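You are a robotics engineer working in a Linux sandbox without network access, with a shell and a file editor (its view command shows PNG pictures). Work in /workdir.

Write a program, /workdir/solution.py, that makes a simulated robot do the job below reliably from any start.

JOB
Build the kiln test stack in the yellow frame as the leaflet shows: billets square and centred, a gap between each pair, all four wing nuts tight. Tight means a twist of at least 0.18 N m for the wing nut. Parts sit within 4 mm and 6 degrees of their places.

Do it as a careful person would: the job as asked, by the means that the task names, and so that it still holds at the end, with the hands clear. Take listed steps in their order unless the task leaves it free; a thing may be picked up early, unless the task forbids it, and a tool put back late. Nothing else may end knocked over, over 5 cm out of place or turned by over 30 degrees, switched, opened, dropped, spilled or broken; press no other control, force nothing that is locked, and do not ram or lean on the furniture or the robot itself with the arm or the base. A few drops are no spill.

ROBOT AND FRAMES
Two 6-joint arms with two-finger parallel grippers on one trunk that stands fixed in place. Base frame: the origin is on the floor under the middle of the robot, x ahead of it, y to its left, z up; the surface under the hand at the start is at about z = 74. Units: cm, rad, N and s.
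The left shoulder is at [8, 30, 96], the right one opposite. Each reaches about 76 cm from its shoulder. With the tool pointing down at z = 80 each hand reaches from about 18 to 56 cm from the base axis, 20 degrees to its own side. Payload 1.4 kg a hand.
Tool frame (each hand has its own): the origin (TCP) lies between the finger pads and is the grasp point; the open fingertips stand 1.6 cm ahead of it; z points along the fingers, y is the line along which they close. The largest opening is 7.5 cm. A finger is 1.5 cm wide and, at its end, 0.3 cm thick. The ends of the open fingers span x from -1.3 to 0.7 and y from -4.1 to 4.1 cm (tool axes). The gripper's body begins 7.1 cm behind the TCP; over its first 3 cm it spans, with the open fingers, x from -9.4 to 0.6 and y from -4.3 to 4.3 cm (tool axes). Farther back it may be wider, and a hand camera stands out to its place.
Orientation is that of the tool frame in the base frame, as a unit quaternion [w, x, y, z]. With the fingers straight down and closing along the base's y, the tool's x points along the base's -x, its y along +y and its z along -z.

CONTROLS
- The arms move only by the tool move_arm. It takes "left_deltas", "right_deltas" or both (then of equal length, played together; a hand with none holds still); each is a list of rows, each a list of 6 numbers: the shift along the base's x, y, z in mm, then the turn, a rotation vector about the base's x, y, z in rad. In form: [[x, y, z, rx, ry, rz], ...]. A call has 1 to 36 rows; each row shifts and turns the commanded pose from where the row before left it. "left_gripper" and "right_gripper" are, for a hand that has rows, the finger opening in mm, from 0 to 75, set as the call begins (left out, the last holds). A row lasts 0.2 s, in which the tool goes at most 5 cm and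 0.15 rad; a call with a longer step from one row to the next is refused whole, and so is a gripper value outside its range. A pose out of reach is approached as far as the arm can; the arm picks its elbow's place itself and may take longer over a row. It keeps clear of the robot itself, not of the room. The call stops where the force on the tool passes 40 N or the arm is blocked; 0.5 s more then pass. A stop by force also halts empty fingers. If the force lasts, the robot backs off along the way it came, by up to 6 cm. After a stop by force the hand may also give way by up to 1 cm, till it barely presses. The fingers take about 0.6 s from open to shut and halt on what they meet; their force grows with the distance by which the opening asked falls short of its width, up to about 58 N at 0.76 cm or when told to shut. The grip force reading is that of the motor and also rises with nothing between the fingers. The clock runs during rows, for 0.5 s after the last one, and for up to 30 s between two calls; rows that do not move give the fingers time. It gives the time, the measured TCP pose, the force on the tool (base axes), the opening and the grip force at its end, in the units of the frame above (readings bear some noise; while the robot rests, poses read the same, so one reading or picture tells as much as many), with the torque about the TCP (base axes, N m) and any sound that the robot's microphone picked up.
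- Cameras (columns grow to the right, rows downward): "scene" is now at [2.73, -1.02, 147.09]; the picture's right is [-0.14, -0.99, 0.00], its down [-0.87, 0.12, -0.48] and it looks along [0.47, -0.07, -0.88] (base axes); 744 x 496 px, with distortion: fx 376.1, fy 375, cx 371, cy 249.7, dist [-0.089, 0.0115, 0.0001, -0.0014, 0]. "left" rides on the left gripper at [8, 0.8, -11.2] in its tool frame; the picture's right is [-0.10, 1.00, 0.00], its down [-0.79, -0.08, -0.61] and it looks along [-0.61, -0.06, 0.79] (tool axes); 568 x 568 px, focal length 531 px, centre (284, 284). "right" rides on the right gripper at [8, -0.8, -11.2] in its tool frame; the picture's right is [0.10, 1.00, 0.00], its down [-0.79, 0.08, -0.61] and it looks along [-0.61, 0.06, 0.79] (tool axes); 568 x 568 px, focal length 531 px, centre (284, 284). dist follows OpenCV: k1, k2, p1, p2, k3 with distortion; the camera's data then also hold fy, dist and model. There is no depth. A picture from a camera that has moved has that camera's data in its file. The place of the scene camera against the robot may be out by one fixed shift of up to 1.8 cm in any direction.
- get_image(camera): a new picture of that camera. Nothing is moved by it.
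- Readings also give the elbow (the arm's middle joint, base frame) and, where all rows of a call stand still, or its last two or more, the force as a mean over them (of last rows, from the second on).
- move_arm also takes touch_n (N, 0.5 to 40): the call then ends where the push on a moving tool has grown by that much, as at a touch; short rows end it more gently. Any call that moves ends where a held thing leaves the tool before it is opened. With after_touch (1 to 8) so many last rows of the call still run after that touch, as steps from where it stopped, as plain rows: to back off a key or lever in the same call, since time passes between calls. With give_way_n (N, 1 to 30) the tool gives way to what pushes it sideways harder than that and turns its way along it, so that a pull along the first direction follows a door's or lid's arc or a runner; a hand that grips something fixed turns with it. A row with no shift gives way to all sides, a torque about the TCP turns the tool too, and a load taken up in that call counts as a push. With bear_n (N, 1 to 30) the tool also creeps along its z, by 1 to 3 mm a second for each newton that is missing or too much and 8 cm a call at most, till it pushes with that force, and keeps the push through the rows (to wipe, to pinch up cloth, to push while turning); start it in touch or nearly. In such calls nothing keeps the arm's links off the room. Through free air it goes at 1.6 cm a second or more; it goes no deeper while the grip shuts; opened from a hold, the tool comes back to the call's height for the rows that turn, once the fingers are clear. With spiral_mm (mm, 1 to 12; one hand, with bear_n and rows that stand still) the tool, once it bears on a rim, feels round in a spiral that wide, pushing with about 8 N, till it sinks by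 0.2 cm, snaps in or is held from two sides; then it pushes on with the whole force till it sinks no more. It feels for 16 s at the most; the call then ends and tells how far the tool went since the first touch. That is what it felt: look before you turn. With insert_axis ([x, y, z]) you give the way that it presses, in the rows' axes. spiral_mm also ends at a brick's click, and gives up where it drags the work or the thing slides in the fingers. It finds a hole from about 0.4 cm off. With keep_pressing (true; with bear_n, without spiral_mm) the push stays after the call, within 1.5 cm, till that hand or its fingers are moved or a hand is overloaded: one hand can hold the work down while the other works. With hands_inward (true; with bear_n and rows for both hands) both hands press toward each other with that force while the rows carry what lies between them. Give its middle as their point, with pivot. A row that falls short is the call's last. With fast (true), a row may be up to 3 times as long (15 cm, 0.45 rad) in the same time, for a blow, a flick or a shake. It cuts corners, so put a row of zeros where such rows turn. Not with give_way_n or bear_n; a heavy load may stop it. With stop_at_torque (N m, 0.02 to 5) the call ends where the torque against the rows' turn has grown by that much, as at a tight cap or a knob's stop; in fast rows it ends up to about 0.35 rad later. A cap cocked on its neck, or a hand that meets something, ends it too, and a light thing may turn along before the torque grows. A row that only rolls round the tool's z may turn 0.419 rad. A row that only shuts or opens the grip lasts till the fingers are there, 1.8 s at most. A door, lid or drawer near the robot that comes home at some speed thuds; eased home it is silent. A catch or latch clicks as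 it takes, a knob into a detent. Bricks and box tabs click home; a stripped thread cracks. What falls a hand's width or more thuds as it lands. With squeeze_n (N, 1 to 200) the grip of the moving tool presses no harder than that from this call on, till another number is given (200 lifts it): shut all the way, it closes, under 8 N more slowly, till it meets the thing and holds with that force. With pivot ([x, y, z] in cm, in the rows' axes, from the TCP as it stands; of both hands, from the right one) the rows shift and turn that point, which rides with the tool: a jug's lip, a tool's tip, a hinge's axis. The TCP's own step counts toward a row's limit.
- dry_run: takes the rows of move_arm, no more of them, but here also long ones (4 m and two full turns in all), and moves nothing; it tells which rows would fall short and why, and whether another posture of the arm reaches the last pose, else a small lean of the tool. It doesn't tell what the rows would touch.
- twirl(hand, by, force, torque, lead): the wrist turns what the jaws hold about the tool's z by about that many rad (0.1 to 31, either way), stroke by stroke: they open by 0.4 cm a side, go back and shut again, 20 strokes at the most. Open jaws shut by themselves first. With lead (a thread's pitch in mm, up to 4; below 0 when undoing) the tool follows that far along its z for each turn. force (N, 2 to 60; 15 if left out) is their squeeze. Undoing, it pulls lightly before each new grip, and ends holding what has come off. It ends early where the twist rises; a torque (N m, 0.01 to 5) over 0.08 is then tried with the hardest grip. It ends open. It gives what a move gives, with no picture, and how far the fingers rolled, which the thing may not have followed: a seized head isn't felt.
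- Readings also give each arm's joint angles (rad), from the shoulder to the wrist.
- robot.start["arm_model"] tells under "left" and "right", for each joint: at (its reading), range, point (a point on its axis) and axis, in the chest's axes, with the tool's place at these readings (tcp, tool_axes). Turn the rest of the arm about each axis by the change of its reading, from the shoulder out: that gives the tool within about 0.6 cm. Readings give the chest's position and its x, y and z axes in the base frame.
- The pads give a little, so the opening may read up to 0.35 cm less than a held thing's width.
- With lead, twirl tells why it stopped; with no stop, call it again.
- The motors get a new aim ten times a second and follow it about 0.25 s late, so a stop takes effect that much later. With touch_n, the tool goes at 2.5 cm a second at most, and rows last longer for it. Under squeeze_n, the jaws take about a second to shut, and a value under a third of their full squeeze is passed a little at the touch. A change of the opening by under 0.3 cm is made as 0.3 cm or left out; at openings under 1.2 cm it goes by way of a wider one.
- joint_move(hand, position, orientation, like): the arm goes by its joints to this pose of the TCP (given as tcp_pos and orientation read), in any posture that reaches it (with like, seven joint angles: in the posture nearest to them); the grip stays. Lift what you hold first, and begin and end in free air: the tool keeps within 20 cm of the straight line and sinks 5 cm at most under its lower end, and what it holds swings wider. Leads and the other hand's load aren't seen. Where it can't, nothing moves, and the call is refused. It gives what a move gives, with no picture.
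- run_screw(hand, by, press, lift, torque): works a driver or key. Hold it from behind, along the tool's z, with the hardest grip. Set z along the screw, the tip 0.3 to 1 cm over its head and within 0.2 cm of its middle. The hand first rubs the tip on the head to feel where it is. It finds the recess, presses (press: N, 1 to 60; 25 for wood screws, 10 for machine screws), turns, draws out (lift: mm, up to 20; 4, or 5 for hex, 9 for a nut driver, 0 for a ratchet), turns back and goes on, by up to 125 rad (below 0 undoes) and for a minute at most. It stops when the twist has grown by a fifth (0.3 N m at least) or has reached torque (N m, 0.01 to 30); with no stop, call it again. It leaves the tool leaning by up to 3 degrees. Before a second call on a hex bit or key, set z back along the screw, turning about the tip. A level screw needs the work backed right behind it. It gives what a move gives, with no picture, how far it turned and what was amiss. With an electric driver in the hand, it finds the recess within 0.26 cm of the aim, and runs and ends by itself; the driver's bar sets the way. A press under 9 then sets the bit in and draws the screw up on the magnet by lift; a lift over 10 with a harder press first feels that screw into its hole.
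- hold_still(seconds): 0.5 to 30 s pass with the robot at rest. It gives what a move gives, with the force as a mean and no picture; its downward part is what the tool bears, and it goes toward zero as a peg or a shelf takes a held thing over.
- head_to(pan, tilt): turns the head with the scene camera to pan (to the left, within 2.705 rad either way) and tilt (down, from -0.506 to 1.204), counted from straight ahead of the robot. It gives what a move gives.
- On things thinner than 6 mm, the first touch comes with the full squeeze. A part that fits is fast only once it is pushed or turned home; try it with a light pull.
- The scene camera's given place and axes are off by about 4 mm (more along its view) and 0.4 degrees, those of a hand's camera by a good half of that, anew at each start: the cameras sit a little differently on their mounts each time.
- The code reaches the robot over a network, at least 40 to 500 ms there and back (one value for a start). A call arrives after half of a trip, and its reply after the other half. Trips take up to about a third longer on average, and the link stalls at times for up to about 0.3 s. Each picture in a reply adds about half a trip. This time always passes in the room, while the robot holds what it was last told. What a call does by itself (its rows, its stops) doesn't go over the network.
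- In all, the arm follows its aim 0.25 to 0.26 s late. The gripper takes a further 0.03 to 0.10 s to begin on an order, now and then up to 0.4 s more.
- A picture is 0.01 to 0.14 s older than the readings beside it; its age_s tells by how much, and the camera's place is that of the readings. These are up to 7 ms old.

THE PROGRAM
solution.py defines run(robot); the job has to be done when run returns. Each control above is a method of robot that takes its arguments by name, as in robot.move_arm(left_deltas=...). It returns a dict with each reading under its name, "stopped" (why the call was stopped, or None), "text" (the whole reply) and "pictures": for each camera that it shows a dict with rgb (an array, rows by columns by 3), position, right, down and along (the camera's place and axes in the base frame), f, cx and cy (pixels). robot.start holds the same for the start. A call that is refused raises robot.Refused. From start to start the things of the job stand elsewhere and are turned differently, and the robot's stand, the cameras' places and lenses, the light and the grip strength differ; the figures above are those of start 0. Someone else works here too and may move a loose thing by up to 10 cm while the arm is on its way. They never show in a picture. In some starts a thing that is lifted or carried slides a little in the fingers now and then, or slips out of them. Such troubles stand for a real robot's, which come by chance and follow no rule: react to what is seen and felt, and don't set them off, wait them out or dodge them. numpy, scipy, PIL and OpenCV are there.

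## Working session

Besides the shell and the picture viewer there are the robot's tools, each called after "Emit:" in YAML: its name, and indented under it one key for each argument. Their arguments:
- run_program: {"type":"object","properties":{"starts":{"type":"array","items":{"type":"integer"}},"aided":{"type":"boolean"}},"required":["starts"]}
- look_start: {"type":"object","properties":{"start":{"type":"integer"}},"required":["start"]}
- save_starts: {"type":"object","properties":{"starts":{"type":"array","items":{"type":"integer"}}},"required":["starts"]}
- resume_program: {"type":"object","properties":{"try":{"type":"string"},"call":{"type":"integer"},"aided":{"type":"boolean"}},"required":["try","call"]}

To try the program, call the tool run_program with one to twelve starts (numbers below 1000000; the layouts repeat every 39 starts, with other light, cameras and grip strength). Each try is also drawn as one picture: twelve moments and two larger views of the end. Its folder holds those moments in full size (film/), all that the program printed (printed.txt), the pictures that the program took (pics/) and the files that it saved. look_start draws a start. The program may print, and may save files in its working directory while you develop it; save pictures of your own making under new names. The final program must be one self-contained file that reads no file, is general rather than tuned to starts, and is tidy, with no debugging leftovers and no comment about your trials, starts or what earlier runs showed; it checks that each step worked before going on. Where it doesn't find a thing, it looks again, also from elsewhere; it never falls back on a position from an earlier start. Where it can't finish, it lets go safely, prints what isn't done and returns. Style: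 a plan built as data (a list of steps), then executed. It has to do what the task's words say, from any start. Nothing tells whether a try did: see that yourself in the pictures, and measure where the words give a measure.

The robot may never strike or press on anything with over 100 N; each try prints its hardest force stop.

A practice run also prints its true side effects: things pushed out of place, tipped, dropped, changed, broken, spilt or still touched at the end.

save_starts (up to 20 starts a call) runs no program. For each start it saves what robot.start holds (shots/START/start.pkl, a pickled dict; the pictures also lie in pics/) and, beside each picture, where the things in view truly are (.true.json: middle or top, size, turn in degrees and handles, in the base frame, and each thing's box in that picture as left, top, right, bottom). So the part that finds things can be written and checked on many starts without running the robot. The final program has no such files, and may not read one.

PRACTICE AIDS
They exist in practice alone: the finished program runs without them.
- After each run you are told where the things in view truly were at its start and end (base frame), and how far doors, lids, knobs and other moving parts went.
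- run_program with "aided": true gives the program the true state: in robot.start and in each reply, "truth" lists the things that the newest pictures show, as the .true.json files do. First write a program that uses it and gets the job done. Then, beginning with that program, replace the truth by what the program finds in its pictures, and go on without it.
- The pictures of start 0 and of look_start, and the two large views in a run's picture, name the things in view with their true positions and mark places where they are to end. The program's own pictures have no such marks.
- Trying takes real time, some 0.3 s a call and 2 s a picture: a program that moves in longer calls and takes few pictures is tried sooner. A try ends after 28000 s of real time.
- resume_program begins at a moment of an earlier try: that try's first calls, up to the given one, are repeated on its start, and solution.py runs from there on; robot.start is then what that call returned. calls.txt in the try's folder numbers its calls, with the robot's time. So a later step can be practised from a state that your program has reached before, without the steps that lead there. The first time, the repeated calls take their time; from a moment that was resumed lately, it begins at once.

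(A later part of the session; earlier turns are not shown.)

View /workdir/dev/m.png

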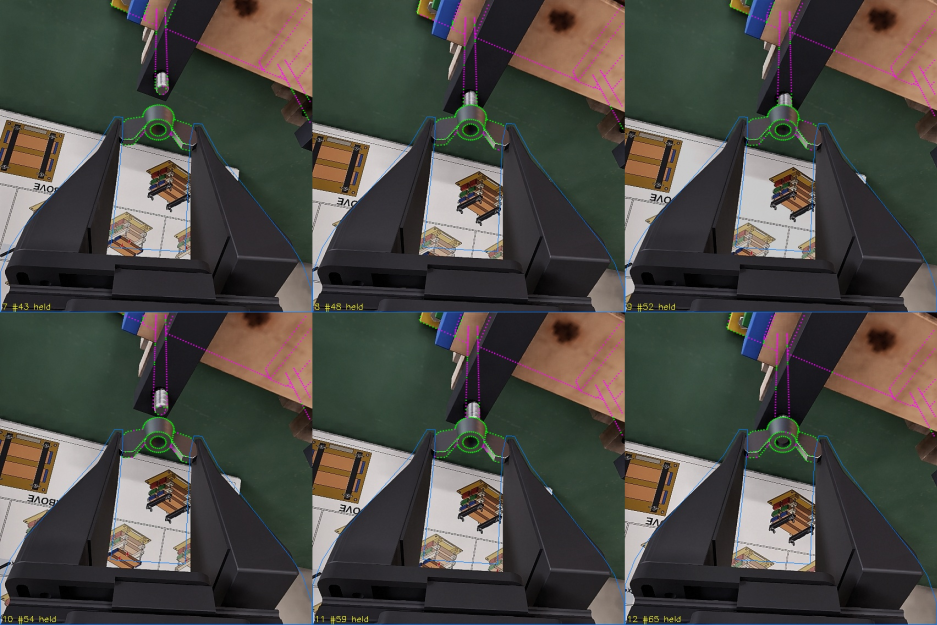

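```bash
cd /workdir; ls; wc -l src/*.py; cat solution.py; cat dev/mk.sh; cat dev/runner.py; cat dev/main_run.py
```

```text
dev
pics
runs
shots
solution.py
src
src_bak1
start0
  106 src/a_geometry.py
  167 src/b_shapes.py
  230 src/c_vision.py
  169 src/d_finding.py
  350 src/e_arm.py
  101 src/f_room.py
  174 src/g_scene.py
  229 src/h_parts.py
  149 src/i_nearer.py
  214 src/j_nuts.py
  154 src/k_turning.py
   19 src/z_plan.py
 2062 total
import sys; sys.path.insert(0,'/workdir/dev')
import kiln as K, runner as R, traceback
def run(robot):
    robot=R.setup(robot)
    room=R.resume(robot,'028','22')
    plan=K.make_plan()
    for p in room.landmarks()[1:]: p.T=min((room.frame.T@T for f,k,T in plan if k=='bar'),key=lambda T:K.norm(T[:3,3]-p.T[:3,3]))
    try:
        for i in (23,22,16,17,18,19,20,21):
            f,kind,T=plan[i]
            f(room,kind,room.frame.T@T)
            R.checkpoint(room,i)
    except Exception:
        print(traceback.format_exc()[-600:])
#!/bin/bash
cat /workdir/src/*.py > /workdir/dev/kiln.py
"""dev only: runs the plan with notes and checkpoints"""
import pickle,os,sys,time,traceback
import numpy as np, cv2
import kiln as K
from wrap import Logged
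from dbg import draw
def fmt(v):
    if isinstance(v,(float,np.floating)): return '%.2f'%v
    if isinstance(v,np.ndarray):
        if v.shape==(6,): return '['+' '.join('%.2f'%x for x in v[:3])+' | '+' '.join('%.1f'%np.degrees(x) for x in v[3:])+']'
        return '['+' '.join('%.2f'%x for x in v.ravel())+']'
    if isinstance(v,(list,tuple)): return '('+' '.join(fmt(x) for x in v)+')'
    return str(v)
class P(pickle.Pickler):
    def persistent_id(s,o):
        if isinstance(o,Logged): return 'robot'
        if isinstance(o,K.Shape):
            for k,v in K.SHAPES.items():
                if v is o: return 'shape:'+k
            if o is K.NUT_ANY_WAY: return 'NUT_ANY_WAY'
def restore(path,robot):
    class U(pickle.Unpickler):
        def persistent_load(s,i): return robot if i=='robot' else K.SHAPES[i[6:]] if i.startswith('shape:') else getattr(K,i)
    return U(open(path,'rb')).load()
def setup(robot):
    robot=Logged(robot); f=open('notes.txt','w'); os.makedirs('ov',exist_ok=True); cnt=[0]
    def note(*v,view=None,things=(),**k):
        s='%d '%robot.n+' '.join(fmt(x) for x in v)
        if view is not None:
            cnt[0]+=1; cv2.imwrite('ov/%03d.jpg'%cnt[0],draw(view,[t for t in things if t],text=f'{cnt[0]} #{robot.n} {v[0]}')); s+=f' <{cnt[0]}>'
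        print(s,file=f,flush=True)
    K.note=note
    return robot
def checkpoint(room,name):
    P(open(f'ck_{name}.pkl','wb')).dump(room); K.note('CHECKPOINT',name,'call',room.robot.n,'t',max(a.reply.get('time',0) for a in room.arms))
def resume(robot,run,name):
    import glob
    return restore(glob.glob(f'/workdir/runs/{run}*')[0]+f'/ck_{name}.pkl',robot)
_resume=resume
def resume(robot,run,name):
    room=_resume(robot,run,name)
    if room.leaflet and not hasattr(room.leaflet.shape,'hulls'): room.leaflet.shape=K.Shape(boxes=room.leaflet.shape.boxes)
    return room
_resume2=resume
def resume(robot,run,name):
    room=_resume2(robot,run,name)
    if not hasattr(room,'blanks'): room.blanks=[]
    for a in room.arms:
        if not hasattr(a,'torque'): a.torque=np.zeros(3)
    return room
import sys; sys.path.insert(0,'/workdir/dev')
import kiln as K, runner as R, traceback
def run(robot):
    robot=R.setup(robot)
    room=K.Room(robot)
    try:
        room.survey()
        for arm in room.arms: room.calibrate(arm)
        R.checkpoint(room,'cal')
        for i,(f,kind,T) in enumerate(K.make_plan()):
            f(room,kind,room.frame.T@T)
            R.checkpoint(room,i)
    except Exception:
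        print(traceback.format_exc()[-600:])
```

```bash
cd /workdir; cat src/k_turning.py src/z_plan.py
```

```text
# ---------------------------------------------------------------- turning the wing nuts

THREAD_PITCH = 0.125
BAR_TOP = TABLE + 14.8
WIDE = 6.4          # the opening with which the fingers go back round the wings
TIGHT = 0.5         # N m; well over the job's 0.18, as the joints' friction shows in the reading


def see_on_rod(room, arm, nut):
    """Measures how a nut's wings stand. Its height is kept from the count of turns unless that is far out."""
    view, counted = arm.look(), nut.T
    moves = np.stack(np.meshgrid(*[np.arange(-24, 25, 2)] * 2), -1).reshape(-1, 1, 2)
    scores = {}
    for yaw in np.arange(0, np.pi, np.pi / 24):
        edges = Edges(view, Thing("nut", flat(*counted[:3, 3], yaw)), room.things(nut), 5)
        scores[yaw] = edges.agreement(1, moves).sum(1).max() / max(len(edges.points), 60)
    nut.T = flat(*counted[:3, 3], max(scores, key=scores.get))
    found = arm.fit(view, [nut, *room.landmarks()], {nut: spread((0.03, 0.03, 0.2), (0.005, 0.005, 0.06))}, room.things(), 0.55)
    note("on rod", found, max(scores.values()), nut.T[:3, 3] - (*counted[:2, 3], BAR_TOP), np.degrees(yaw_of(nut.T)), "expected", counted[2, 3] - BAR_TOP, np.degrees(yaw_of(counted)) % 180, view=view, things=[nut, *room.landmarks()])
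    height = nut.T[2, 3] if abs(nut.T[2, 3] - counted[2, 3]) > 0.25 else counted[2, 3]
    nut.T = flat(*counted[:2, 3], height, yaw_of(nut.T)) if found else counted
    return found


def wrenching(nut, facing, pitch):
    """The tool pose that has the fingers on both sides of a nut on its rod."""
    R = turn(Z * facing) @ turn(-Y * pitch) @ DOWN
    corner = nut.T[:3, 3] + 0.35 * Z - (0.63 - 0.8 * pitch) * heading(facing)
    return pose(corner - R @ (0.63, 0, TIP[2]), R)


class Wrench:
    """One arm that turns a nut clockwise, in strokes of a half or a quarter turn that all end at one facing.

    The fingers hold the hub with the wings between them, or else the ends of the wings."""

    def __init__(self, cost, arm, nut, pitch, end, stroke):
        self.cost, self.arm, self.nut, self.pitch, self.end, self.stroke = cost, arm, nut, pitch, end, stroke

    def tool(self, facing):
        return wrenching(self.nut, facing, self.pitch)

    def facing(self):
        return self.end + wrapped(facing_of(self.arm.tool()) - self.end - 1) + 1

    def swing(self, facing, speed, **options):
        here = self.facing()
        facings = np.linspace(here, facing, int(abs(facing - here) / speed) + 2)[1:]
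        return self.arm.follow(self.arm.solve([self.tool(facing) for facing in facings])[0], **options)

    def approach(self, room):
        for share in (0.6, 0.2, 0.9):
            room.go(self.arm, self.arm.solve(raised(self.tool(self.end + share * self.stroke), 2.8))[0], WIDE)
            if see_on_rod(room, self.arm, self.nut):
                return check(self.arm.line(self.tool(self.facing())), "the fingers met something")
        self.nut.placed = False
        raise Trouble("the wing nut doesn't show on its rod")

    def go_back(self):
        """Opens and swings to where the fingers are square to the wings, with the longest way to go."""
        latest = self.end + self.stroke + 0.13
        start = latest - (latest - yaw_of(self.nut.T)) % self.stroke
        check(self.swing(start, 0.135, opening=WIDE, wait=int(self.arm.opening < NUT_OPENING)), "the fingers caught on the wing nut")
        self.arm.settle(self.tool(start), 0.2, tries=2)

    def turn_to(self, facing, speed, **options):
        """Turns the nut with the fingers shut on it. Tells whether the whole way was gone."""
        before, wait = self.facing(), int(self.arm.opening > NUT_OPENING)
        done = self.swing(facing, speed, opening=0, squeeze_n=200, touching=True, wait=wait, **options)
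        x, y, z = self.nut.T[:3, 3]
        by_ends = self.arm.opening > 3.3
        self.nut.T = flat(x, y, z - THREAD_PITCH * (before - self.facing()) / (2 * np.pi), self.facing() + by_ends * np.pi / 2)
        note("turned", np.degrees(before - self.facing()), twist_between(self.tool(facing), self.arm.tool()), self.arm.opening, self.arm.force, "M", self.twist(), "h", z - BAR_TOP, self.arm.reply["time"], "stop" * (not done))
        check(1.1 < self.arm.opening < 1.9 or by_ends, "the fingers don't sit square on the wing nut")
        return done

    def twist(self):
        lever = (self.arm.tool()[:3, 3] - self.nut.T[:3, 3]) / 100
        return self.arm.torque[2] + np.cross(lever, self.arm.force)[2]

    def proves_tight(self):
        """Winds the soft wrist up in small steps, short of where the fingers would slip over the wings."""
        seat, most = self.facing(), 0.0
        for step in range(1, 5):
            self.turn_to(seat - 0.022 * step, 0.05)
            most = max(most, self.twist())
            if most > TIGHT or (most > 0.8 * TIGHT and self.twist() < most - 0.08):
                return True
        return False

    def leave(self):
        self.arm.relax()
        self.arm.set_fingers(WIDE)
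        self.arm.line(raised(self.arm.tool(), 2.8), 2.5)


def plan_wrench(room, nut):
    wrenches = []
    step = np.pi / 24
    others = room.things(nut, room.frame)
    for arm, pitch in itertools.product(room.arms, (0, 0.15, 0.3, 0.45, 0.6, 0.7, 0.8, 0.87)):
        facings = bearing_of(arm, nut.T) + step * np.arange(-15, 16)
        Q, reached = arm.solve([[raised(wrenching(nut, facing, pitch), up) for up in (BAR_TOP - nut.T[2, 3], 3)] for facing in facings])
        usable = reached.all(1)
        if usable.any():
            usable[usable] = arm_clearance(arm, Q[usable, 0], others, WIDE) > -0.1
        costs = np.where(usable, tightness(arm, Q).max(1), np.inf) + 4 * pitch + 0.5 * (np.abs(arm.q - PARKED).max() < 0.1)
        for stroke, extra in ((np.pi, 0.0), (np.pi / 2, 3.0)):
            count = round(stroke / step) + 2
            for first in range(len(facings) - count + 1):
                cost = costs[first:first + count].max() + 0.02 * abs(first + count // 2 - 15) + extra
                wrenches.append(Wrench(cost, arm, nut, pitch, facings[first] + step / 2, stroke))
    wrench = cheapest(wrenches)
    check(wrench, "no hand has room to turn the wing nut")
    note("wrench", wrench.arm.side, wrench.cost, wrench.pitch, np.degrees(wrench.end), np.degrees(wrench.stroke))
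    return wrench


def nut_on(room, goal):
    return next(part for part in room.parts if part.kind == "nut" and part.placed and norm(part.T[:2, 3] - goal[:2, 3]) < 1)


def run_down(room, kind, goal):
    """Screws a nut down to just above the bar. Tightened alone, it would lever up the bar's other end."""
    nut = nut_on(room, goal)
    wrench = plan_wrench(room, nut)
    for _ in range(4):
        wrench.approach(room)
        while nut.T[2, 3] > BAR_TOP + 0.05:
            wrench.go_back()
            left = 2 * np.pi * (nut.T[2, 3] - BAR_TOP - 0.04) / THREAD_PITCH
            wrench.turn_to(max(wrench.end, wrench.facing() - left), 0.135)
            check(wrench.twist() < TIGHT or nut.T[2, 3] < BAR_TOP + 0.25, "the wing nut jams above the bar")
        wrench.leave()
        if see_on_rod(room, wrench.arm, nut) and nut.T[2, 3] < BAR_TOP + 0.05:
            return
    raise Trouble("the wing nut doesn't go down its rod")


def tighten(room, kind, goal):
    """Turns a nut slowly till it is seated, and tries it for tightness."""
    nut = nut_on(room, goal)
    wrench = plan_wrench(room, nut)
    wrench.approach(room)
    for _ in range(round(7 * np.pi / wrench.stroke)):
        wrench.go_back()
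        wrench.turn_to(wrench.facing() - 0.02, 0.05)
        while wrench.facing() > wrench.end + 0.05:
            free = wrench.turn_to(max(wrench.end, wrench.facing() - 1.15), 0.035, stop_at_torque=0.2)
            if (not free or wrench.twist() > 0.8 * TIGHT) and wrench.proves_tight():
                return wrench.leave()
    raise Trouble("the wing nut doesn't get tight")


# ---------------------------------------------------------------- the plan

BILLET_X = 3.7


def make_plan():
    """The leaflet's steps: what to put where, in the frame's own axes."""
    plan, level = [], RAIL[2]
    for kind in ("red", "sticker", "green", "sticker", "blue", "bar"):
        z = level + HEIGHT[kind] / 2
        for side in (1, -1):
            if kind in ("sticker", "bar"):
                plan.append((stack_part, kind, flat(0, side * ROD_Y, z)))
            else:
                plan.append((stack_part, kind, flat(side * BILLET_X, 0, z, np.pi / 2)))
        level += HEIGHT[kind]
    rods = [flat(x * ROD_X, y * ROD_Y, ROD_TOP) for y in (1, -1) for x in (1, -1)]
    plan += [(action, "nut", rod) for rod in rods for action in (bring_nut, run_down)]
    return plan + [(tighten, "nut", rod) for rod in rods[::-1]]
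```

```bash
cd /workdir; cat src/a_geometry.py src/b_shapes.py src/c_vision.py
```

```text
"""Builds the kiln test stack: billets, stickers, clamp bars and wing nuts.

Lengths are in cm and angles in rad. A pose is a 4 x 4 matrix in the base frame.
"""
import functools
import itertools

import cv2
import numpy as np
from scipy.spatial import ConvexHull
from scipy.spatial.transform import Rotation


def note(*values, **more):  # DEV
    pass  # DEV


# ---------------------------------------------------------------- poses

X, Y, Z = np.eye(3)
DOWN = np.diag([-1.0, 1.0, -1.0])


def turn(vector):
    return cv2.Rodrigues(np.asarray(vector, float))[0]


def turn_vector(R):
    return Rotation.from_matrix(R).as_rotvec()


def pose(p=(0, 0, 0), R=None):
    T = np.eye(4)
    T[:3, 3] = p
    if R is not None:
        T[:3, :3] = R
    return T


def flat(x, y, z, yaw=0.0):
    return pose((x, y, z), turn(Z * yaw))


def inverse(T):
    return pose(-T[:3, :3].T @ T[:3, 3], T[:3, :3].T)


def carry(T, points):
    return np.asarray(points, float) @ T[:3, :3].T + T[:3, 3]


def nudged(T, twist):
    """T shifted by twist[:3] and turned about its own origin by twist[3:]."""
    return pose(T[:3, 3] + twist[:3], turn(twist[3:]) @ T[:3, :3])


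def shifted(T, shift):
    return pose(T[:3, 3] + shift, T[:3, :3])


def raised(T, height):
    return shifted(T, Z * height)


def twist_between(start, end):
    return np.r_[end[:3, 3] - start[:3, 3], turn_vector(end[:3, :3] @ start[:3, :3].T)]


def yaw_of(T):
    return np.arctan2(T[1, 0], T[0, 0])


def facing_of(tool):
    """The way that a hand faces: square to the line along which its fingers close."""
    return np.arctan2(-tool[0, 1], tool[1, 1])


def wrapped(angle, period=2 * np.pi):
    return (angle + period / 2) % period - period / 2


def norm(vector):
    return float(np.linalg.norm(vector))


def unit(vectors):
    return vectors / np.maximum(np.linalg.norm(vectors, axis=-1, keepdims=True), 1e-9)


def heading(angles):
    return np.stack([np.cos(angles), np.sin(angles), np.zeros_like(angles)], -1)


def circle(count):
    return heading(np.arange(count) * 2 * np.pi / count)


def cross_matrix(v):
    return np.array([[0, -v[2], v[1]], [v[2], 0, -v[0]], [-v[1], v[0], 0]])


def spread(shift, angle):
    """Covariance of a twist from its standard deviations."""
    return np.diag(np.r_[np.broadcast_to(shift, 3), np.broadcast_to(angle, 3)] ** 2.0)


# ---------------------------------------------------------------- the things of the job

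TABLE = 74.0
PLATE = (10.5, 11.5, 0.6)           # half length, half width, thickness
RAIL = (9.8, 1.1, 2.6)              # half length, half width, top
LABEL = (-10.0, -8.4, 4.5)          # from x, to x, half width
ROD_X, ROD_Y, ROD_RADIUS, ROD_TOP = 8.2, 7.0, 0.4, 16.3
THREAD = 1.8
HOLE_RADIUS = 0.5
BILLET = (20.0, 5.2)
PAINT = 0.8
STRIP = (19.6, 2.2)
HEIGHT = {"red": 3.0, "green": 2.4, "blue": 1.8, "sticker": 1.6, "bar": 1.8, "nut": 2.2}
HUB = (0.86, 0.71, 1.04)            # radius below, radius above, height
BORE = 0.41
WING = [(0.82, 0.27), (1.7, 0.6), (2.0, 1.25), (2.0, 1.9), (1.7, 2.2), (1.22, 2.1), (0.71, 1.04)]
WING_HALF = 0.2
NUT_SPAN = 4.0


class Shape:
    """Boxes (two corners), upright posts (x, y, two heights, two radii), rings (x, y, z,
    radius, side seen from), painted lines on a top face and wings (outlines in x and z)."""

    def __init__(self, boxes=(), posts=(), rings=(), lines=(), wings=()):
        self.boxes = np.array(boxes, float).reshape(-1, 2, 3)
        self.posts, self.rings, self.lines, self.wings = posts, rings, lines, wings
        bodies = [list(itertools.product(*box.T)) for box in self.boxes]
        bodies += [np.vstack([(x, y, z0) + r0 * circle(12), (x, y, z1) + r1 * circle(12)]) for x, y, z0, z1, r0, r1 in posts]
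        bodies += [np.vstack([wing - WING_HALF * Y, wing + WING_HALF * Y]) for wing in wings]
        self.solids = np.array([(np.min(body, 0), np.max(body, 0)) for body in bodies])
        self.hulls = [np.unique(ConvexHull(body).equations.round(5), axis=0) for body in bodies]

    def segments(self, eye):
        for box in self.boxes:
            facing = np.array([eye < box[0], eye > box[1]])
            for axis, i, j in itertools.product(range(3), (0, 1), (0, 1)):
                u, v = (axis + 1) % 3, (axis + 2) % 3
                if facing[i, u] or facing[j, v]:
                    ends = box.copy()
                    ends[:, u], ends[:, v] = box[i, u], box[j, v]
                    yield ends
        for x, y, z0, z1, r0, r1 in self.posts:
            side = unit(np.cross(Z, eye - (x, y, 0)))
            for sign in (-1, 1):
                yield np.array([(x, y, z0) + sign * r0 * side, (x, y, z1) + sign * r1 * side])
        for line in self.lines:
            if eye[2] > line[0][2]:
                yield np.array(line, float)
        for wing in self.wings:
            middle = np.mean(wing, 0)
            for a, b in zip(wing, wing[1:]):
                outward = np.cross(b - a, Y)
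                rim_shows = (outward @ (eye - a)) * (outward @ (a - middle)) > 0
                for y in (-WING_HALF, WING_HALF):
                    if rim_shows or (eye[1] - y) * y > 0:
                        yield np.array([a + y * Y, b + y * Y])

    def outline(self, eye, step):
        """Points on the edges that face the eye, with their directions."""
        points, tangents = [], []
        for a, b in self.segments(eye):
            count = max(2, int(norm(b - a) / step))
            points.append(a + (b - a) * ((np.arange(count) + 0.5) / count)[:, None])
            tangents.append(np.tile(unit(b - a), (count, 1)))
        for x, y, z, radius, side in self.rings:
            if (eye[2] - z) * side >= 0:
                outward = circle(max(8, int(9 * radius / step)))
                points.append((x, y, z) + radius * outward)
                tangents.append(np.cross(Z, outward))
        return np.vstack(points), np.vstack(tangents)


def block(length, width, low, high, x=0.0, y=0.0):
    return (x - length / 2, y - width / 2, low), (x + length / 2, y + width / 2, high)


def frame_shape():
    x0, x1, half = LABEL
    label = [(x0, -half, PLATE[2]), (x0, half, PLATE[2]), (x1, half, PLATE[2]), (x1, -half, PLATE[2])]
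    rods = [(sx * ROD_X, sy * ROD_Y) for sx in (-1, 1) for sy in (-1, 1)]
    return Shape(
        boxes=[block(2 * PLATE[0], 2 * PLATE[1], 0, PLATE[2])]
        + [block(2 * RAIL[0], 2 * RAIL[1], PLATE[2], RAIL[2], y=side * ROD_Y) for side in (-1, 1)],
        posts=[(x, y, low, high, ROD_RADIUS, ROD_RADIUS) for x, y in rods
               for low, high in ((RAIL[2], ROD_TOP - THREAD), (ROD_TOP - THREAD, ROD_TOP - 0.1))],
        rings=[(x, y, ROD_TOP, ROD_RADIUS - 0.1, 1) for x, y in rods],
        lines=list(zip(label, label[1:] + label[:1])))


def billet_shape(height):
    x, y = BILLET[0] / 2 - PAINT, BILLET[1] / 2
    return Shape(boxes=[block(*BILLET, -height / 2, height / 2)],
                 lines=[[(end * x, -y, height / 2), (end * x, y, height / 2)] for end in (-1, 1)])


def strip_shape(height):
    return Shape(boxes=[block(*STRIP, -height / 2, height / 2)],
                 rings=[(end * ROD_X, 0, height / 2, HOLE_RADIUS, 1) for end in (-1, 1)])


def nut_shape():
    low, high, height = HUB
    return Shape(posts=[(0, 0, 0, height, low, high)],
                 rings=[(0, 0, 0, low, 0), (0, 0, height, high, 0), (0, 0, 0, BORE, -1), (0, 0, height, BORE, 1)],
                 wings=[np.array([(side * r, 0, z) for r, z in WING]) for side in (-1, 1)])


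class Fingertips:
    """The outline of both fingers' ends in the tool frame, as a hand camera sees it."""

    hulls = ()
    CORNERS = np.array([(0.57, 0.01, 1.48), (0.65, 0.26, 1.49), (-0.47, 0.01, 1.47),
                        (-1.73, 0.0, 0.05), (0.64, 0.71, -0.95), (-3.94, 0.15, -2.42)])

    def __init__(self, opening):
        self.opening = opening

    def outline(self, eye, step):
        points, tangents = [], []
        for side, (i, j, count) in itertools.product((-1, 1), ((0, 1, 4), (0, 2, 7), (2, 3, 10), (1, 4, 16), (3, 5, 8))):
            a, b = (self.CORNERS[[i, j]] + Y * self.opening / 2) * (1, side, 1)
            points.append(a + (b - a) * ((np.arange(count) + 0.5) / count)[:, None])
            tangents.append(np.tile(unit(b - a), (count, 1)))
        return np.vstack(points), np.vstack(tangents)


SHAPES = {"frame": frame_shape(), "nut": nut_shape(),
          **{kind: billet_shape(HEIGHT[kind]) for kind in ("red", "green", "blue")},
          **{kind: strip_shape(HEIGHT[kind]) for kind in ("sticker", "bar")}}
NUT_ANY_WAY = Shape(boxes=[block(3.6, 3.6, 0, 2.2)])


class Thing:
    """A part, or something in the way. A long part's x runs along it, from its middle.
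    A nut's origin is the middle of its underside, and its x runs along the wings."""

    def __init__(self, kind, T, shape=None):
        self.kind, self.T, self.shape = kind, T, shape or SHAPES[kind]
        self.placed = False

    def distance(self, points):
        """Distance of the points from this thing, below 0 inside it."""
        local = carry(inverse(self.T), points)
        nearest = np.inf
        for low, high in self.shape.solids:
            outside = np.abs(local - (low + high) / 2) - (high - low) / 2
            inside = np.minimum(outside.max(-1), 0)
            nearest = np.minimum(nearest, np.sqrt((np.maximum(outside, 0) ** 2).sum(-1)) + inside)
        return nearest

    def covers(self, eye, points, margin=0.0):
        """Which of the points this thing hides from the eye."""
        into = inverse(self.T)
        start = carry(into, points)
        way = carry(into, eye) - start
        hidden = np.zeros(len(points), bool)
        for planes in self.shape.hulls:
            normals = planes[:, :3].T
            outside = start @ normals + planes[:, 3] + 0.01 - margin * (1 - np.abs(normals[2]))
            rate = way @ normals
            crossing = -outside / np.where(np.abs(rate) < 1e-9, 1e-9, rate)
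            enter, leave = np.where(rate <= -1e-9, crossing, 0).max(1), np.where(rate > -1e-9, crossing, 1).min(1)
            hidden |= np.maximum(enter, 0) < leave
        return hidden


# ---------------------------------------------------------------- pictures

class View:
    """A picture with the pose of its camera and a mask of what the robot hides in it."""

    def __init__(self, picture):
        self.rgb = np.asarray(picture["rgb"], np.float32)
        axes = np.array([picture["right"], picture["down"], picture["along"]]).T
        self.T = pose(picture["position"], Rotation.from_matrix(axes).as_matrix())
        self.focal = np.array([picture["f"], picture.get("fy", picture["f"])])
        self.centre = np.array([picture["cx"], picture["cy"]]) - 0.5
        self.dist = np.array(picture.get("dist", np.zeros(5)), float)
        self.hidden = np.zeros(self.rgb.shape[:2], np.uint8)
        self.smooth = cv2.GaussianBlur(self.rgb, (0, 0), 0.7)
        self.floor = 0.15 * float(np.percentile(self.rgb, 90))
        self.edge_maps = {}

    def project(self, points):
        local = carry(inverse(self.T), points)
        xy = local[..., :2] / np.maximum(local[..., 2:], 0.5)
        if self.dist.any():
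            k1, k2, p1, p2, k3 = self.dist
            x, y = xy[..., 0], xy[..., 1]
            r2 = np.minimum(x * x + y * y, 2.5)
            radial = 1 + r2 * (k1 + r2 * (k2 + r2 * k3))
            xy = np.stack([x * radial + 2 * p1 * x * y + p2 * (r2 + 2 * x * x),
                           y * radial + p1 * (r2 + 2 * y * y) + 2 * p2 * x * y], -1)
        return xy * self.focal + self.centre

    def rays(self, pixels):
        xy = (np.asarray(pixels, float).reshape(-1, 1, 2) - self.centre) / self.focal
        xy = cv2.undistortPoints(xy, np.eye(3), self.dist).reshape(-1, 2)
        return np.c_[xy, np.ones(len(xy))] @ self.T[:3, :3].T

    def on_level(self, pixels, z):
        rays, eye = self.rays(pixels), self.T[:3, 3]
        return eye + rays * ((z - eye[2]) / np.minimum(rays[:, 2:], -1e-3))

    def shows(self, points, margin=3):
        pixels = self.project(points)
        limit = np.array(self.hidden.shape[::-1]) - 1 - margin
        inside = ((pixels >= margin) & (pixels <= limit)).all(-1)
        inside &= (points - self.T[:3, 3]) @ self.T[:3, 2] > 2
        return inside & (look_up(self.hidden, pixels) == 0)

    def paint(self, mask, corners):
        """Marks in a mask what the convex body with these corners covers."""
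        if ((corners - self.T[:3, 3]) @ self.T[:3, 2]).max() > 1:
            cv2.fillConvexPoly(mask, cv2.convexHull(np.rint(self.project(corners)).astype(np.int32)), 1)

    def pixel_motion(self, points):
        """How the pixels of these points move as the points move (N x 2 x 3)."""
        here = self.project(points)
        return np.stack([(self.project(points + 0.01 * axis) - here) / 0.01 for axis in (X, Y, Z)], -1)

    def edge_map(self, blur):
        """Edge direction as a doubled angle, scaled from 0 (no edge) to 1 (clear edge)."""
        if blur not in self.edge_maps:
            if blur == 0:
                tone = np.log(self.smooth + self.floor)
                gx, gy = (cv2.Sobel(tone, cv2.CV_32F, *order, scale=0.125) for order in ((1, 0), (0, 1)))
                xx, yy, xy = (gx * gx).sum(2), (gy * gy).sum(2), (gx * gy).sum(2)
                found = np.dstack([xx - yy, 2 * xy]) / (xx + yy + 0.07 ** 2)[..., None]
                found[self.hidden > 0] = 0
            else:
                found = cv2.GaussianBlur(self.edge_map(0), (0, 0), blur)
            self.edge_maps[blur] = found
        return self.edge_maps[blur]


def look_up(image, pixels):
    columns = np.clip(np.rint(pixels[..., 0]).astype(int), 0, image.shape[1] - 1)
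    rows = np.clip(np.rint(pixels[..., 1]).astype(int), 0, image.shape[0] - 1)
    return image[rows, columns]


def interpolate(image, pixels):
    pixels = pixels.astype(np.float32)
    return cv2.remap(image, pixels[..., 0], pixels[..., 1], cv2.INTER_LINEAR, borderMode=cv2.BORDER_REPLICATE)


# ---------------------------------------------------------------- fitting shapes to edges

def sliding(thing, along, across, angle):
    """Covariance of a thing that may slide and turn on a level support."""
    axes = np.kron(np.eye(2), turn(Z * yaw_of(thing.T)))
    return axes @ spread((along, across, 0), (0, 0, angle)) @ axes.T


def is_upright(part):
    return part.T[2, 2] > 0.9


def rocking(part):
    """Covariance of a resting part's lean: a nut on its side can roll till a wing touches."""
    axis = np.r_[0, 0, 0, part.T[:3, 2]] * (not is_upright(part))
    return np.outer(axis, axis) * 0.08 ** 2


class Edges:
    """The edge points of one thing that a view should show."""

    def __init__(self, view, thing, others, spacing=5.0):
        eye = view.T[:3, 3]
        local_eye = carry(inverse(thing.T), eye)
        step = spacing * max(norm(local_eye), 8.0) / view.focal[0]
        points, tangents = thing.shape.outline(local_eye, step)
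        points, tangents = carry(thing.T, points), tangents @ thing.T[:3, :3].T
        keep = view.shows(points)
        for other in {thing, *others}:
            keep[keep] = ~other.covers(eye, points[keep], 0.0 if other is thing else 0.08)
        self.view, self.thing, self.points = view, thing, points[keep]
        self.pixels = view.project(self.points)
        self.motion = view.pixel_motion(self.points)
        self.along = unit(np.einsum("nij,nj->ni", self.motion, tangents[keep]))
        self.across = self.along[:, ::-1] * [1, -1]

    def jacobian(self, nodes):
        """Pixel motion per twist of each free camera or thing (N x 2 x 6 per node)."""
        result = np.zeros((len(self.points), 2, 6 * len(nodes)))
        for i, node in enumerate(nodes):
            sign = 1 if node is self.thing else -1 if node is self.view else 0
            if sign:
                arm = self.points - node.T[:3, 3]
                result[:, :, 6 * i:6 * i + 3] = sign * self.motion
                result[:, :, 6 * i + 3:6 * i + 6] = sign * np.cross(arm[:, None, :], self.motion)
        return result

    def agreement(self, blur, moves=0.0):
        """How well the picture's edges run along these, for each set of pixel moves."""
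        nx, ny = self.across.T
        found = look_up(self.view.edge_map(blur), self.pixels + moves)
        return found[..., 0] * (nx * nx - ny * ny) + found[..., 1] * 2 * nx * ny

    def measure(self, reach):
        """Offset across each edge point to the picture's nearby edge, and its trust."""
        if not len(self.points):
            return np.zeros(0), np.zeros(0)
        offsets = np.arange(-reach - 1.5, reach + 1.6, 0.5)
        line = self.pixels[:, None] + offsets[None, :, None] * self.across[:, None]
        colours = sum(interpolate(self.view.smooth, line + side * self.along[:, None]) for side in (-1, 0, 1)) / 3
        slope = np.linalg.norm(colours[:, 2:] - colours[:, :-2], axis=2)
        contrast = slope / (colours[:, 1:-1].mean(2) + self.view.floor)
        before, middle, after = slope[:, :-2], slope[:, 1:-1], slope[:, 2:]
        trust = contrast[:, 1:-1] ** 2 / (contrast[:, 1:-1] ** 2 + 0.08 ** 2)
        trust *= (middle >= before) & (middle > after)
        appeal = trust * np.sqrt(middle) * np.exp(-0.5 * (offsets[2:-2] / (0.7 * reach)) ** 2)
        pick = np.arange(len(line)), appeal.argmax(1)
        bend = np.minimum(before[pick] - 2 * middle[pick] + after[pick], -1e-6)
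        fraction = np.clip(0.25 * (before[pick] - after[pick]) / bend, -0.25, 0.25)
        return offsets[2:-2][pick[1]] + fraction, trust[pick]


class Fit:
    """Moves free cameras and things till the modelled edges lie on those in the pictures.

    free maps each camera or thing that may move to the covariance of its present pose.
    """

    def __init__(self, views, things, free, screens=(), spacing=5.0):
        self.views, self.things, self.spacing = views, things, spacing
        self.screens = [*things, *screens]
        self.nodes = list(free)
        self.start = [node.T.copy() for node in self.nodes]
        size = 6 * len(free)
        self.prior = np.zeros((size, size))
        for i, covariance in enumerate(free.values()):
            self.prior[6 * i:6 * i + 6, 6 * i:6 * i + 6] = covariance + 1e-10 * np.eye(6)
        self.information = np.zeros((size, size))
        self.matched = {}

    def edges(self, spacing):
        return [Edges(view, thing, self.screens, spacing) for view in self.views for thing in self.things]

    def moved(self):
        return np.concatenate([twist_between(T, node.T) for T, node in zip(self.start, self.nodes)])

    def move(self, twists):
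        for node, twist in zip(self.nodes, twists.reshape(-1, 6)):
            node.T = nudged(node.T, twist)

    def search(self, sigmas=2.5):
        """Grid search along the three ways of moving that shift the edges most."""
        root = np.linalg.cholesky(self.prior)
        limit = None
        while limit is None or limit > 2:
            sets = [edges for edges in self.edges(2 * self.spacing) if len(edges.points)]
            if not sets:
                break
            jacobians = [edges.jacobian(self.nodes) @ root for edges in sets]
            normal = np.vstack([np.einsum("ni,nij->nj", e.across, j) for e, j in zip(sets, jacobians)])
            power, ways = np.linalg.eigh(normal.T @ normal / len(normal))
            pixels, ways = np.sqrt(np.maximum(power[-3:], 1e-9)), ways[:, -3:]
            reach = np.minimum(sigmas * pixels, limit or np.inf)
            pitch = max(1.0, (np.prod(np.maximum(reach, reach.max() / 8)) / 700) ** (1 / 3))
            axes = [np.arange(-int(r / pitch), int(r / pitch) + 1) * pitch / p for r, p in zip(reach, pixels)]
            grid = np.stack(np.meshgrid(*axes), -1).reshape(-1, 3) @ ways.T
            blur = round(0.7 * pitch, 0)
            score = sum(e.agreement(blur, np.einsum("nij,gj->gni", j, grid, optimize=True)).sum(1)
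                        for e, j in zip(sets, jacobians))
            total = grid + np.linalg.solve(root, self.moved())
            self.move(root @ grid[np.argmax(score * np.exp(-0.01 * (total ** 2).sum(1)))])
            limit = min(2.5 * pitch, 0.6 * reach.max()) if pitch > 1 else 0
        return self

    def refine(self, reaches=(6, 4, 3, 2, 1.5)):
        stiffness = np.linalg.inv(self.prior)
        for reach in reaches:
            sets = self.edges(self.spacing)
            measured = [edges.measure(reach) for edges in sets]
            offset, trust = (np.concatenate(part) for part in zip(*measured))
            rows = np.vstack([np.einsum("ni,nij->nj", e.across, e.jacobian(self.nodes)) for e in sets])
            step, moved = np.zeros(len(stiffness)), self.moved()
            for scale in (reach, reach / 2, reach / 3):
                weight = trust / (1 + ((offset - rows @ step) / scale) ** 2) ** 2 / 1.5 ** 2
                self.information = rows.T @ (rows * weight[:, None])
                step = np.linalg.solve(self.information + stiffness, rows.T @ (weight * offset) - stiffness @ moved)
            self.move(step)
        self.matched = {thing: np.zeros(2) for thing in self.things}
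        for edges, (offset, trust) in zip(sets, measured):
            self.matched[edges.thing] += ((trust > 0.3) & (np.abs(offset) < 1.2)).sum(), len(offset)
        self.covariance = np.linalg.inv(self.information + stiffness)
        return self

    def support(self, *things):
        """The share of the expected edge points that were found, and how many that is."""
        found, expected = sum(self.matched[thing] for thing in things or self.things)
        return found / max(expected, 1), int(found)
```

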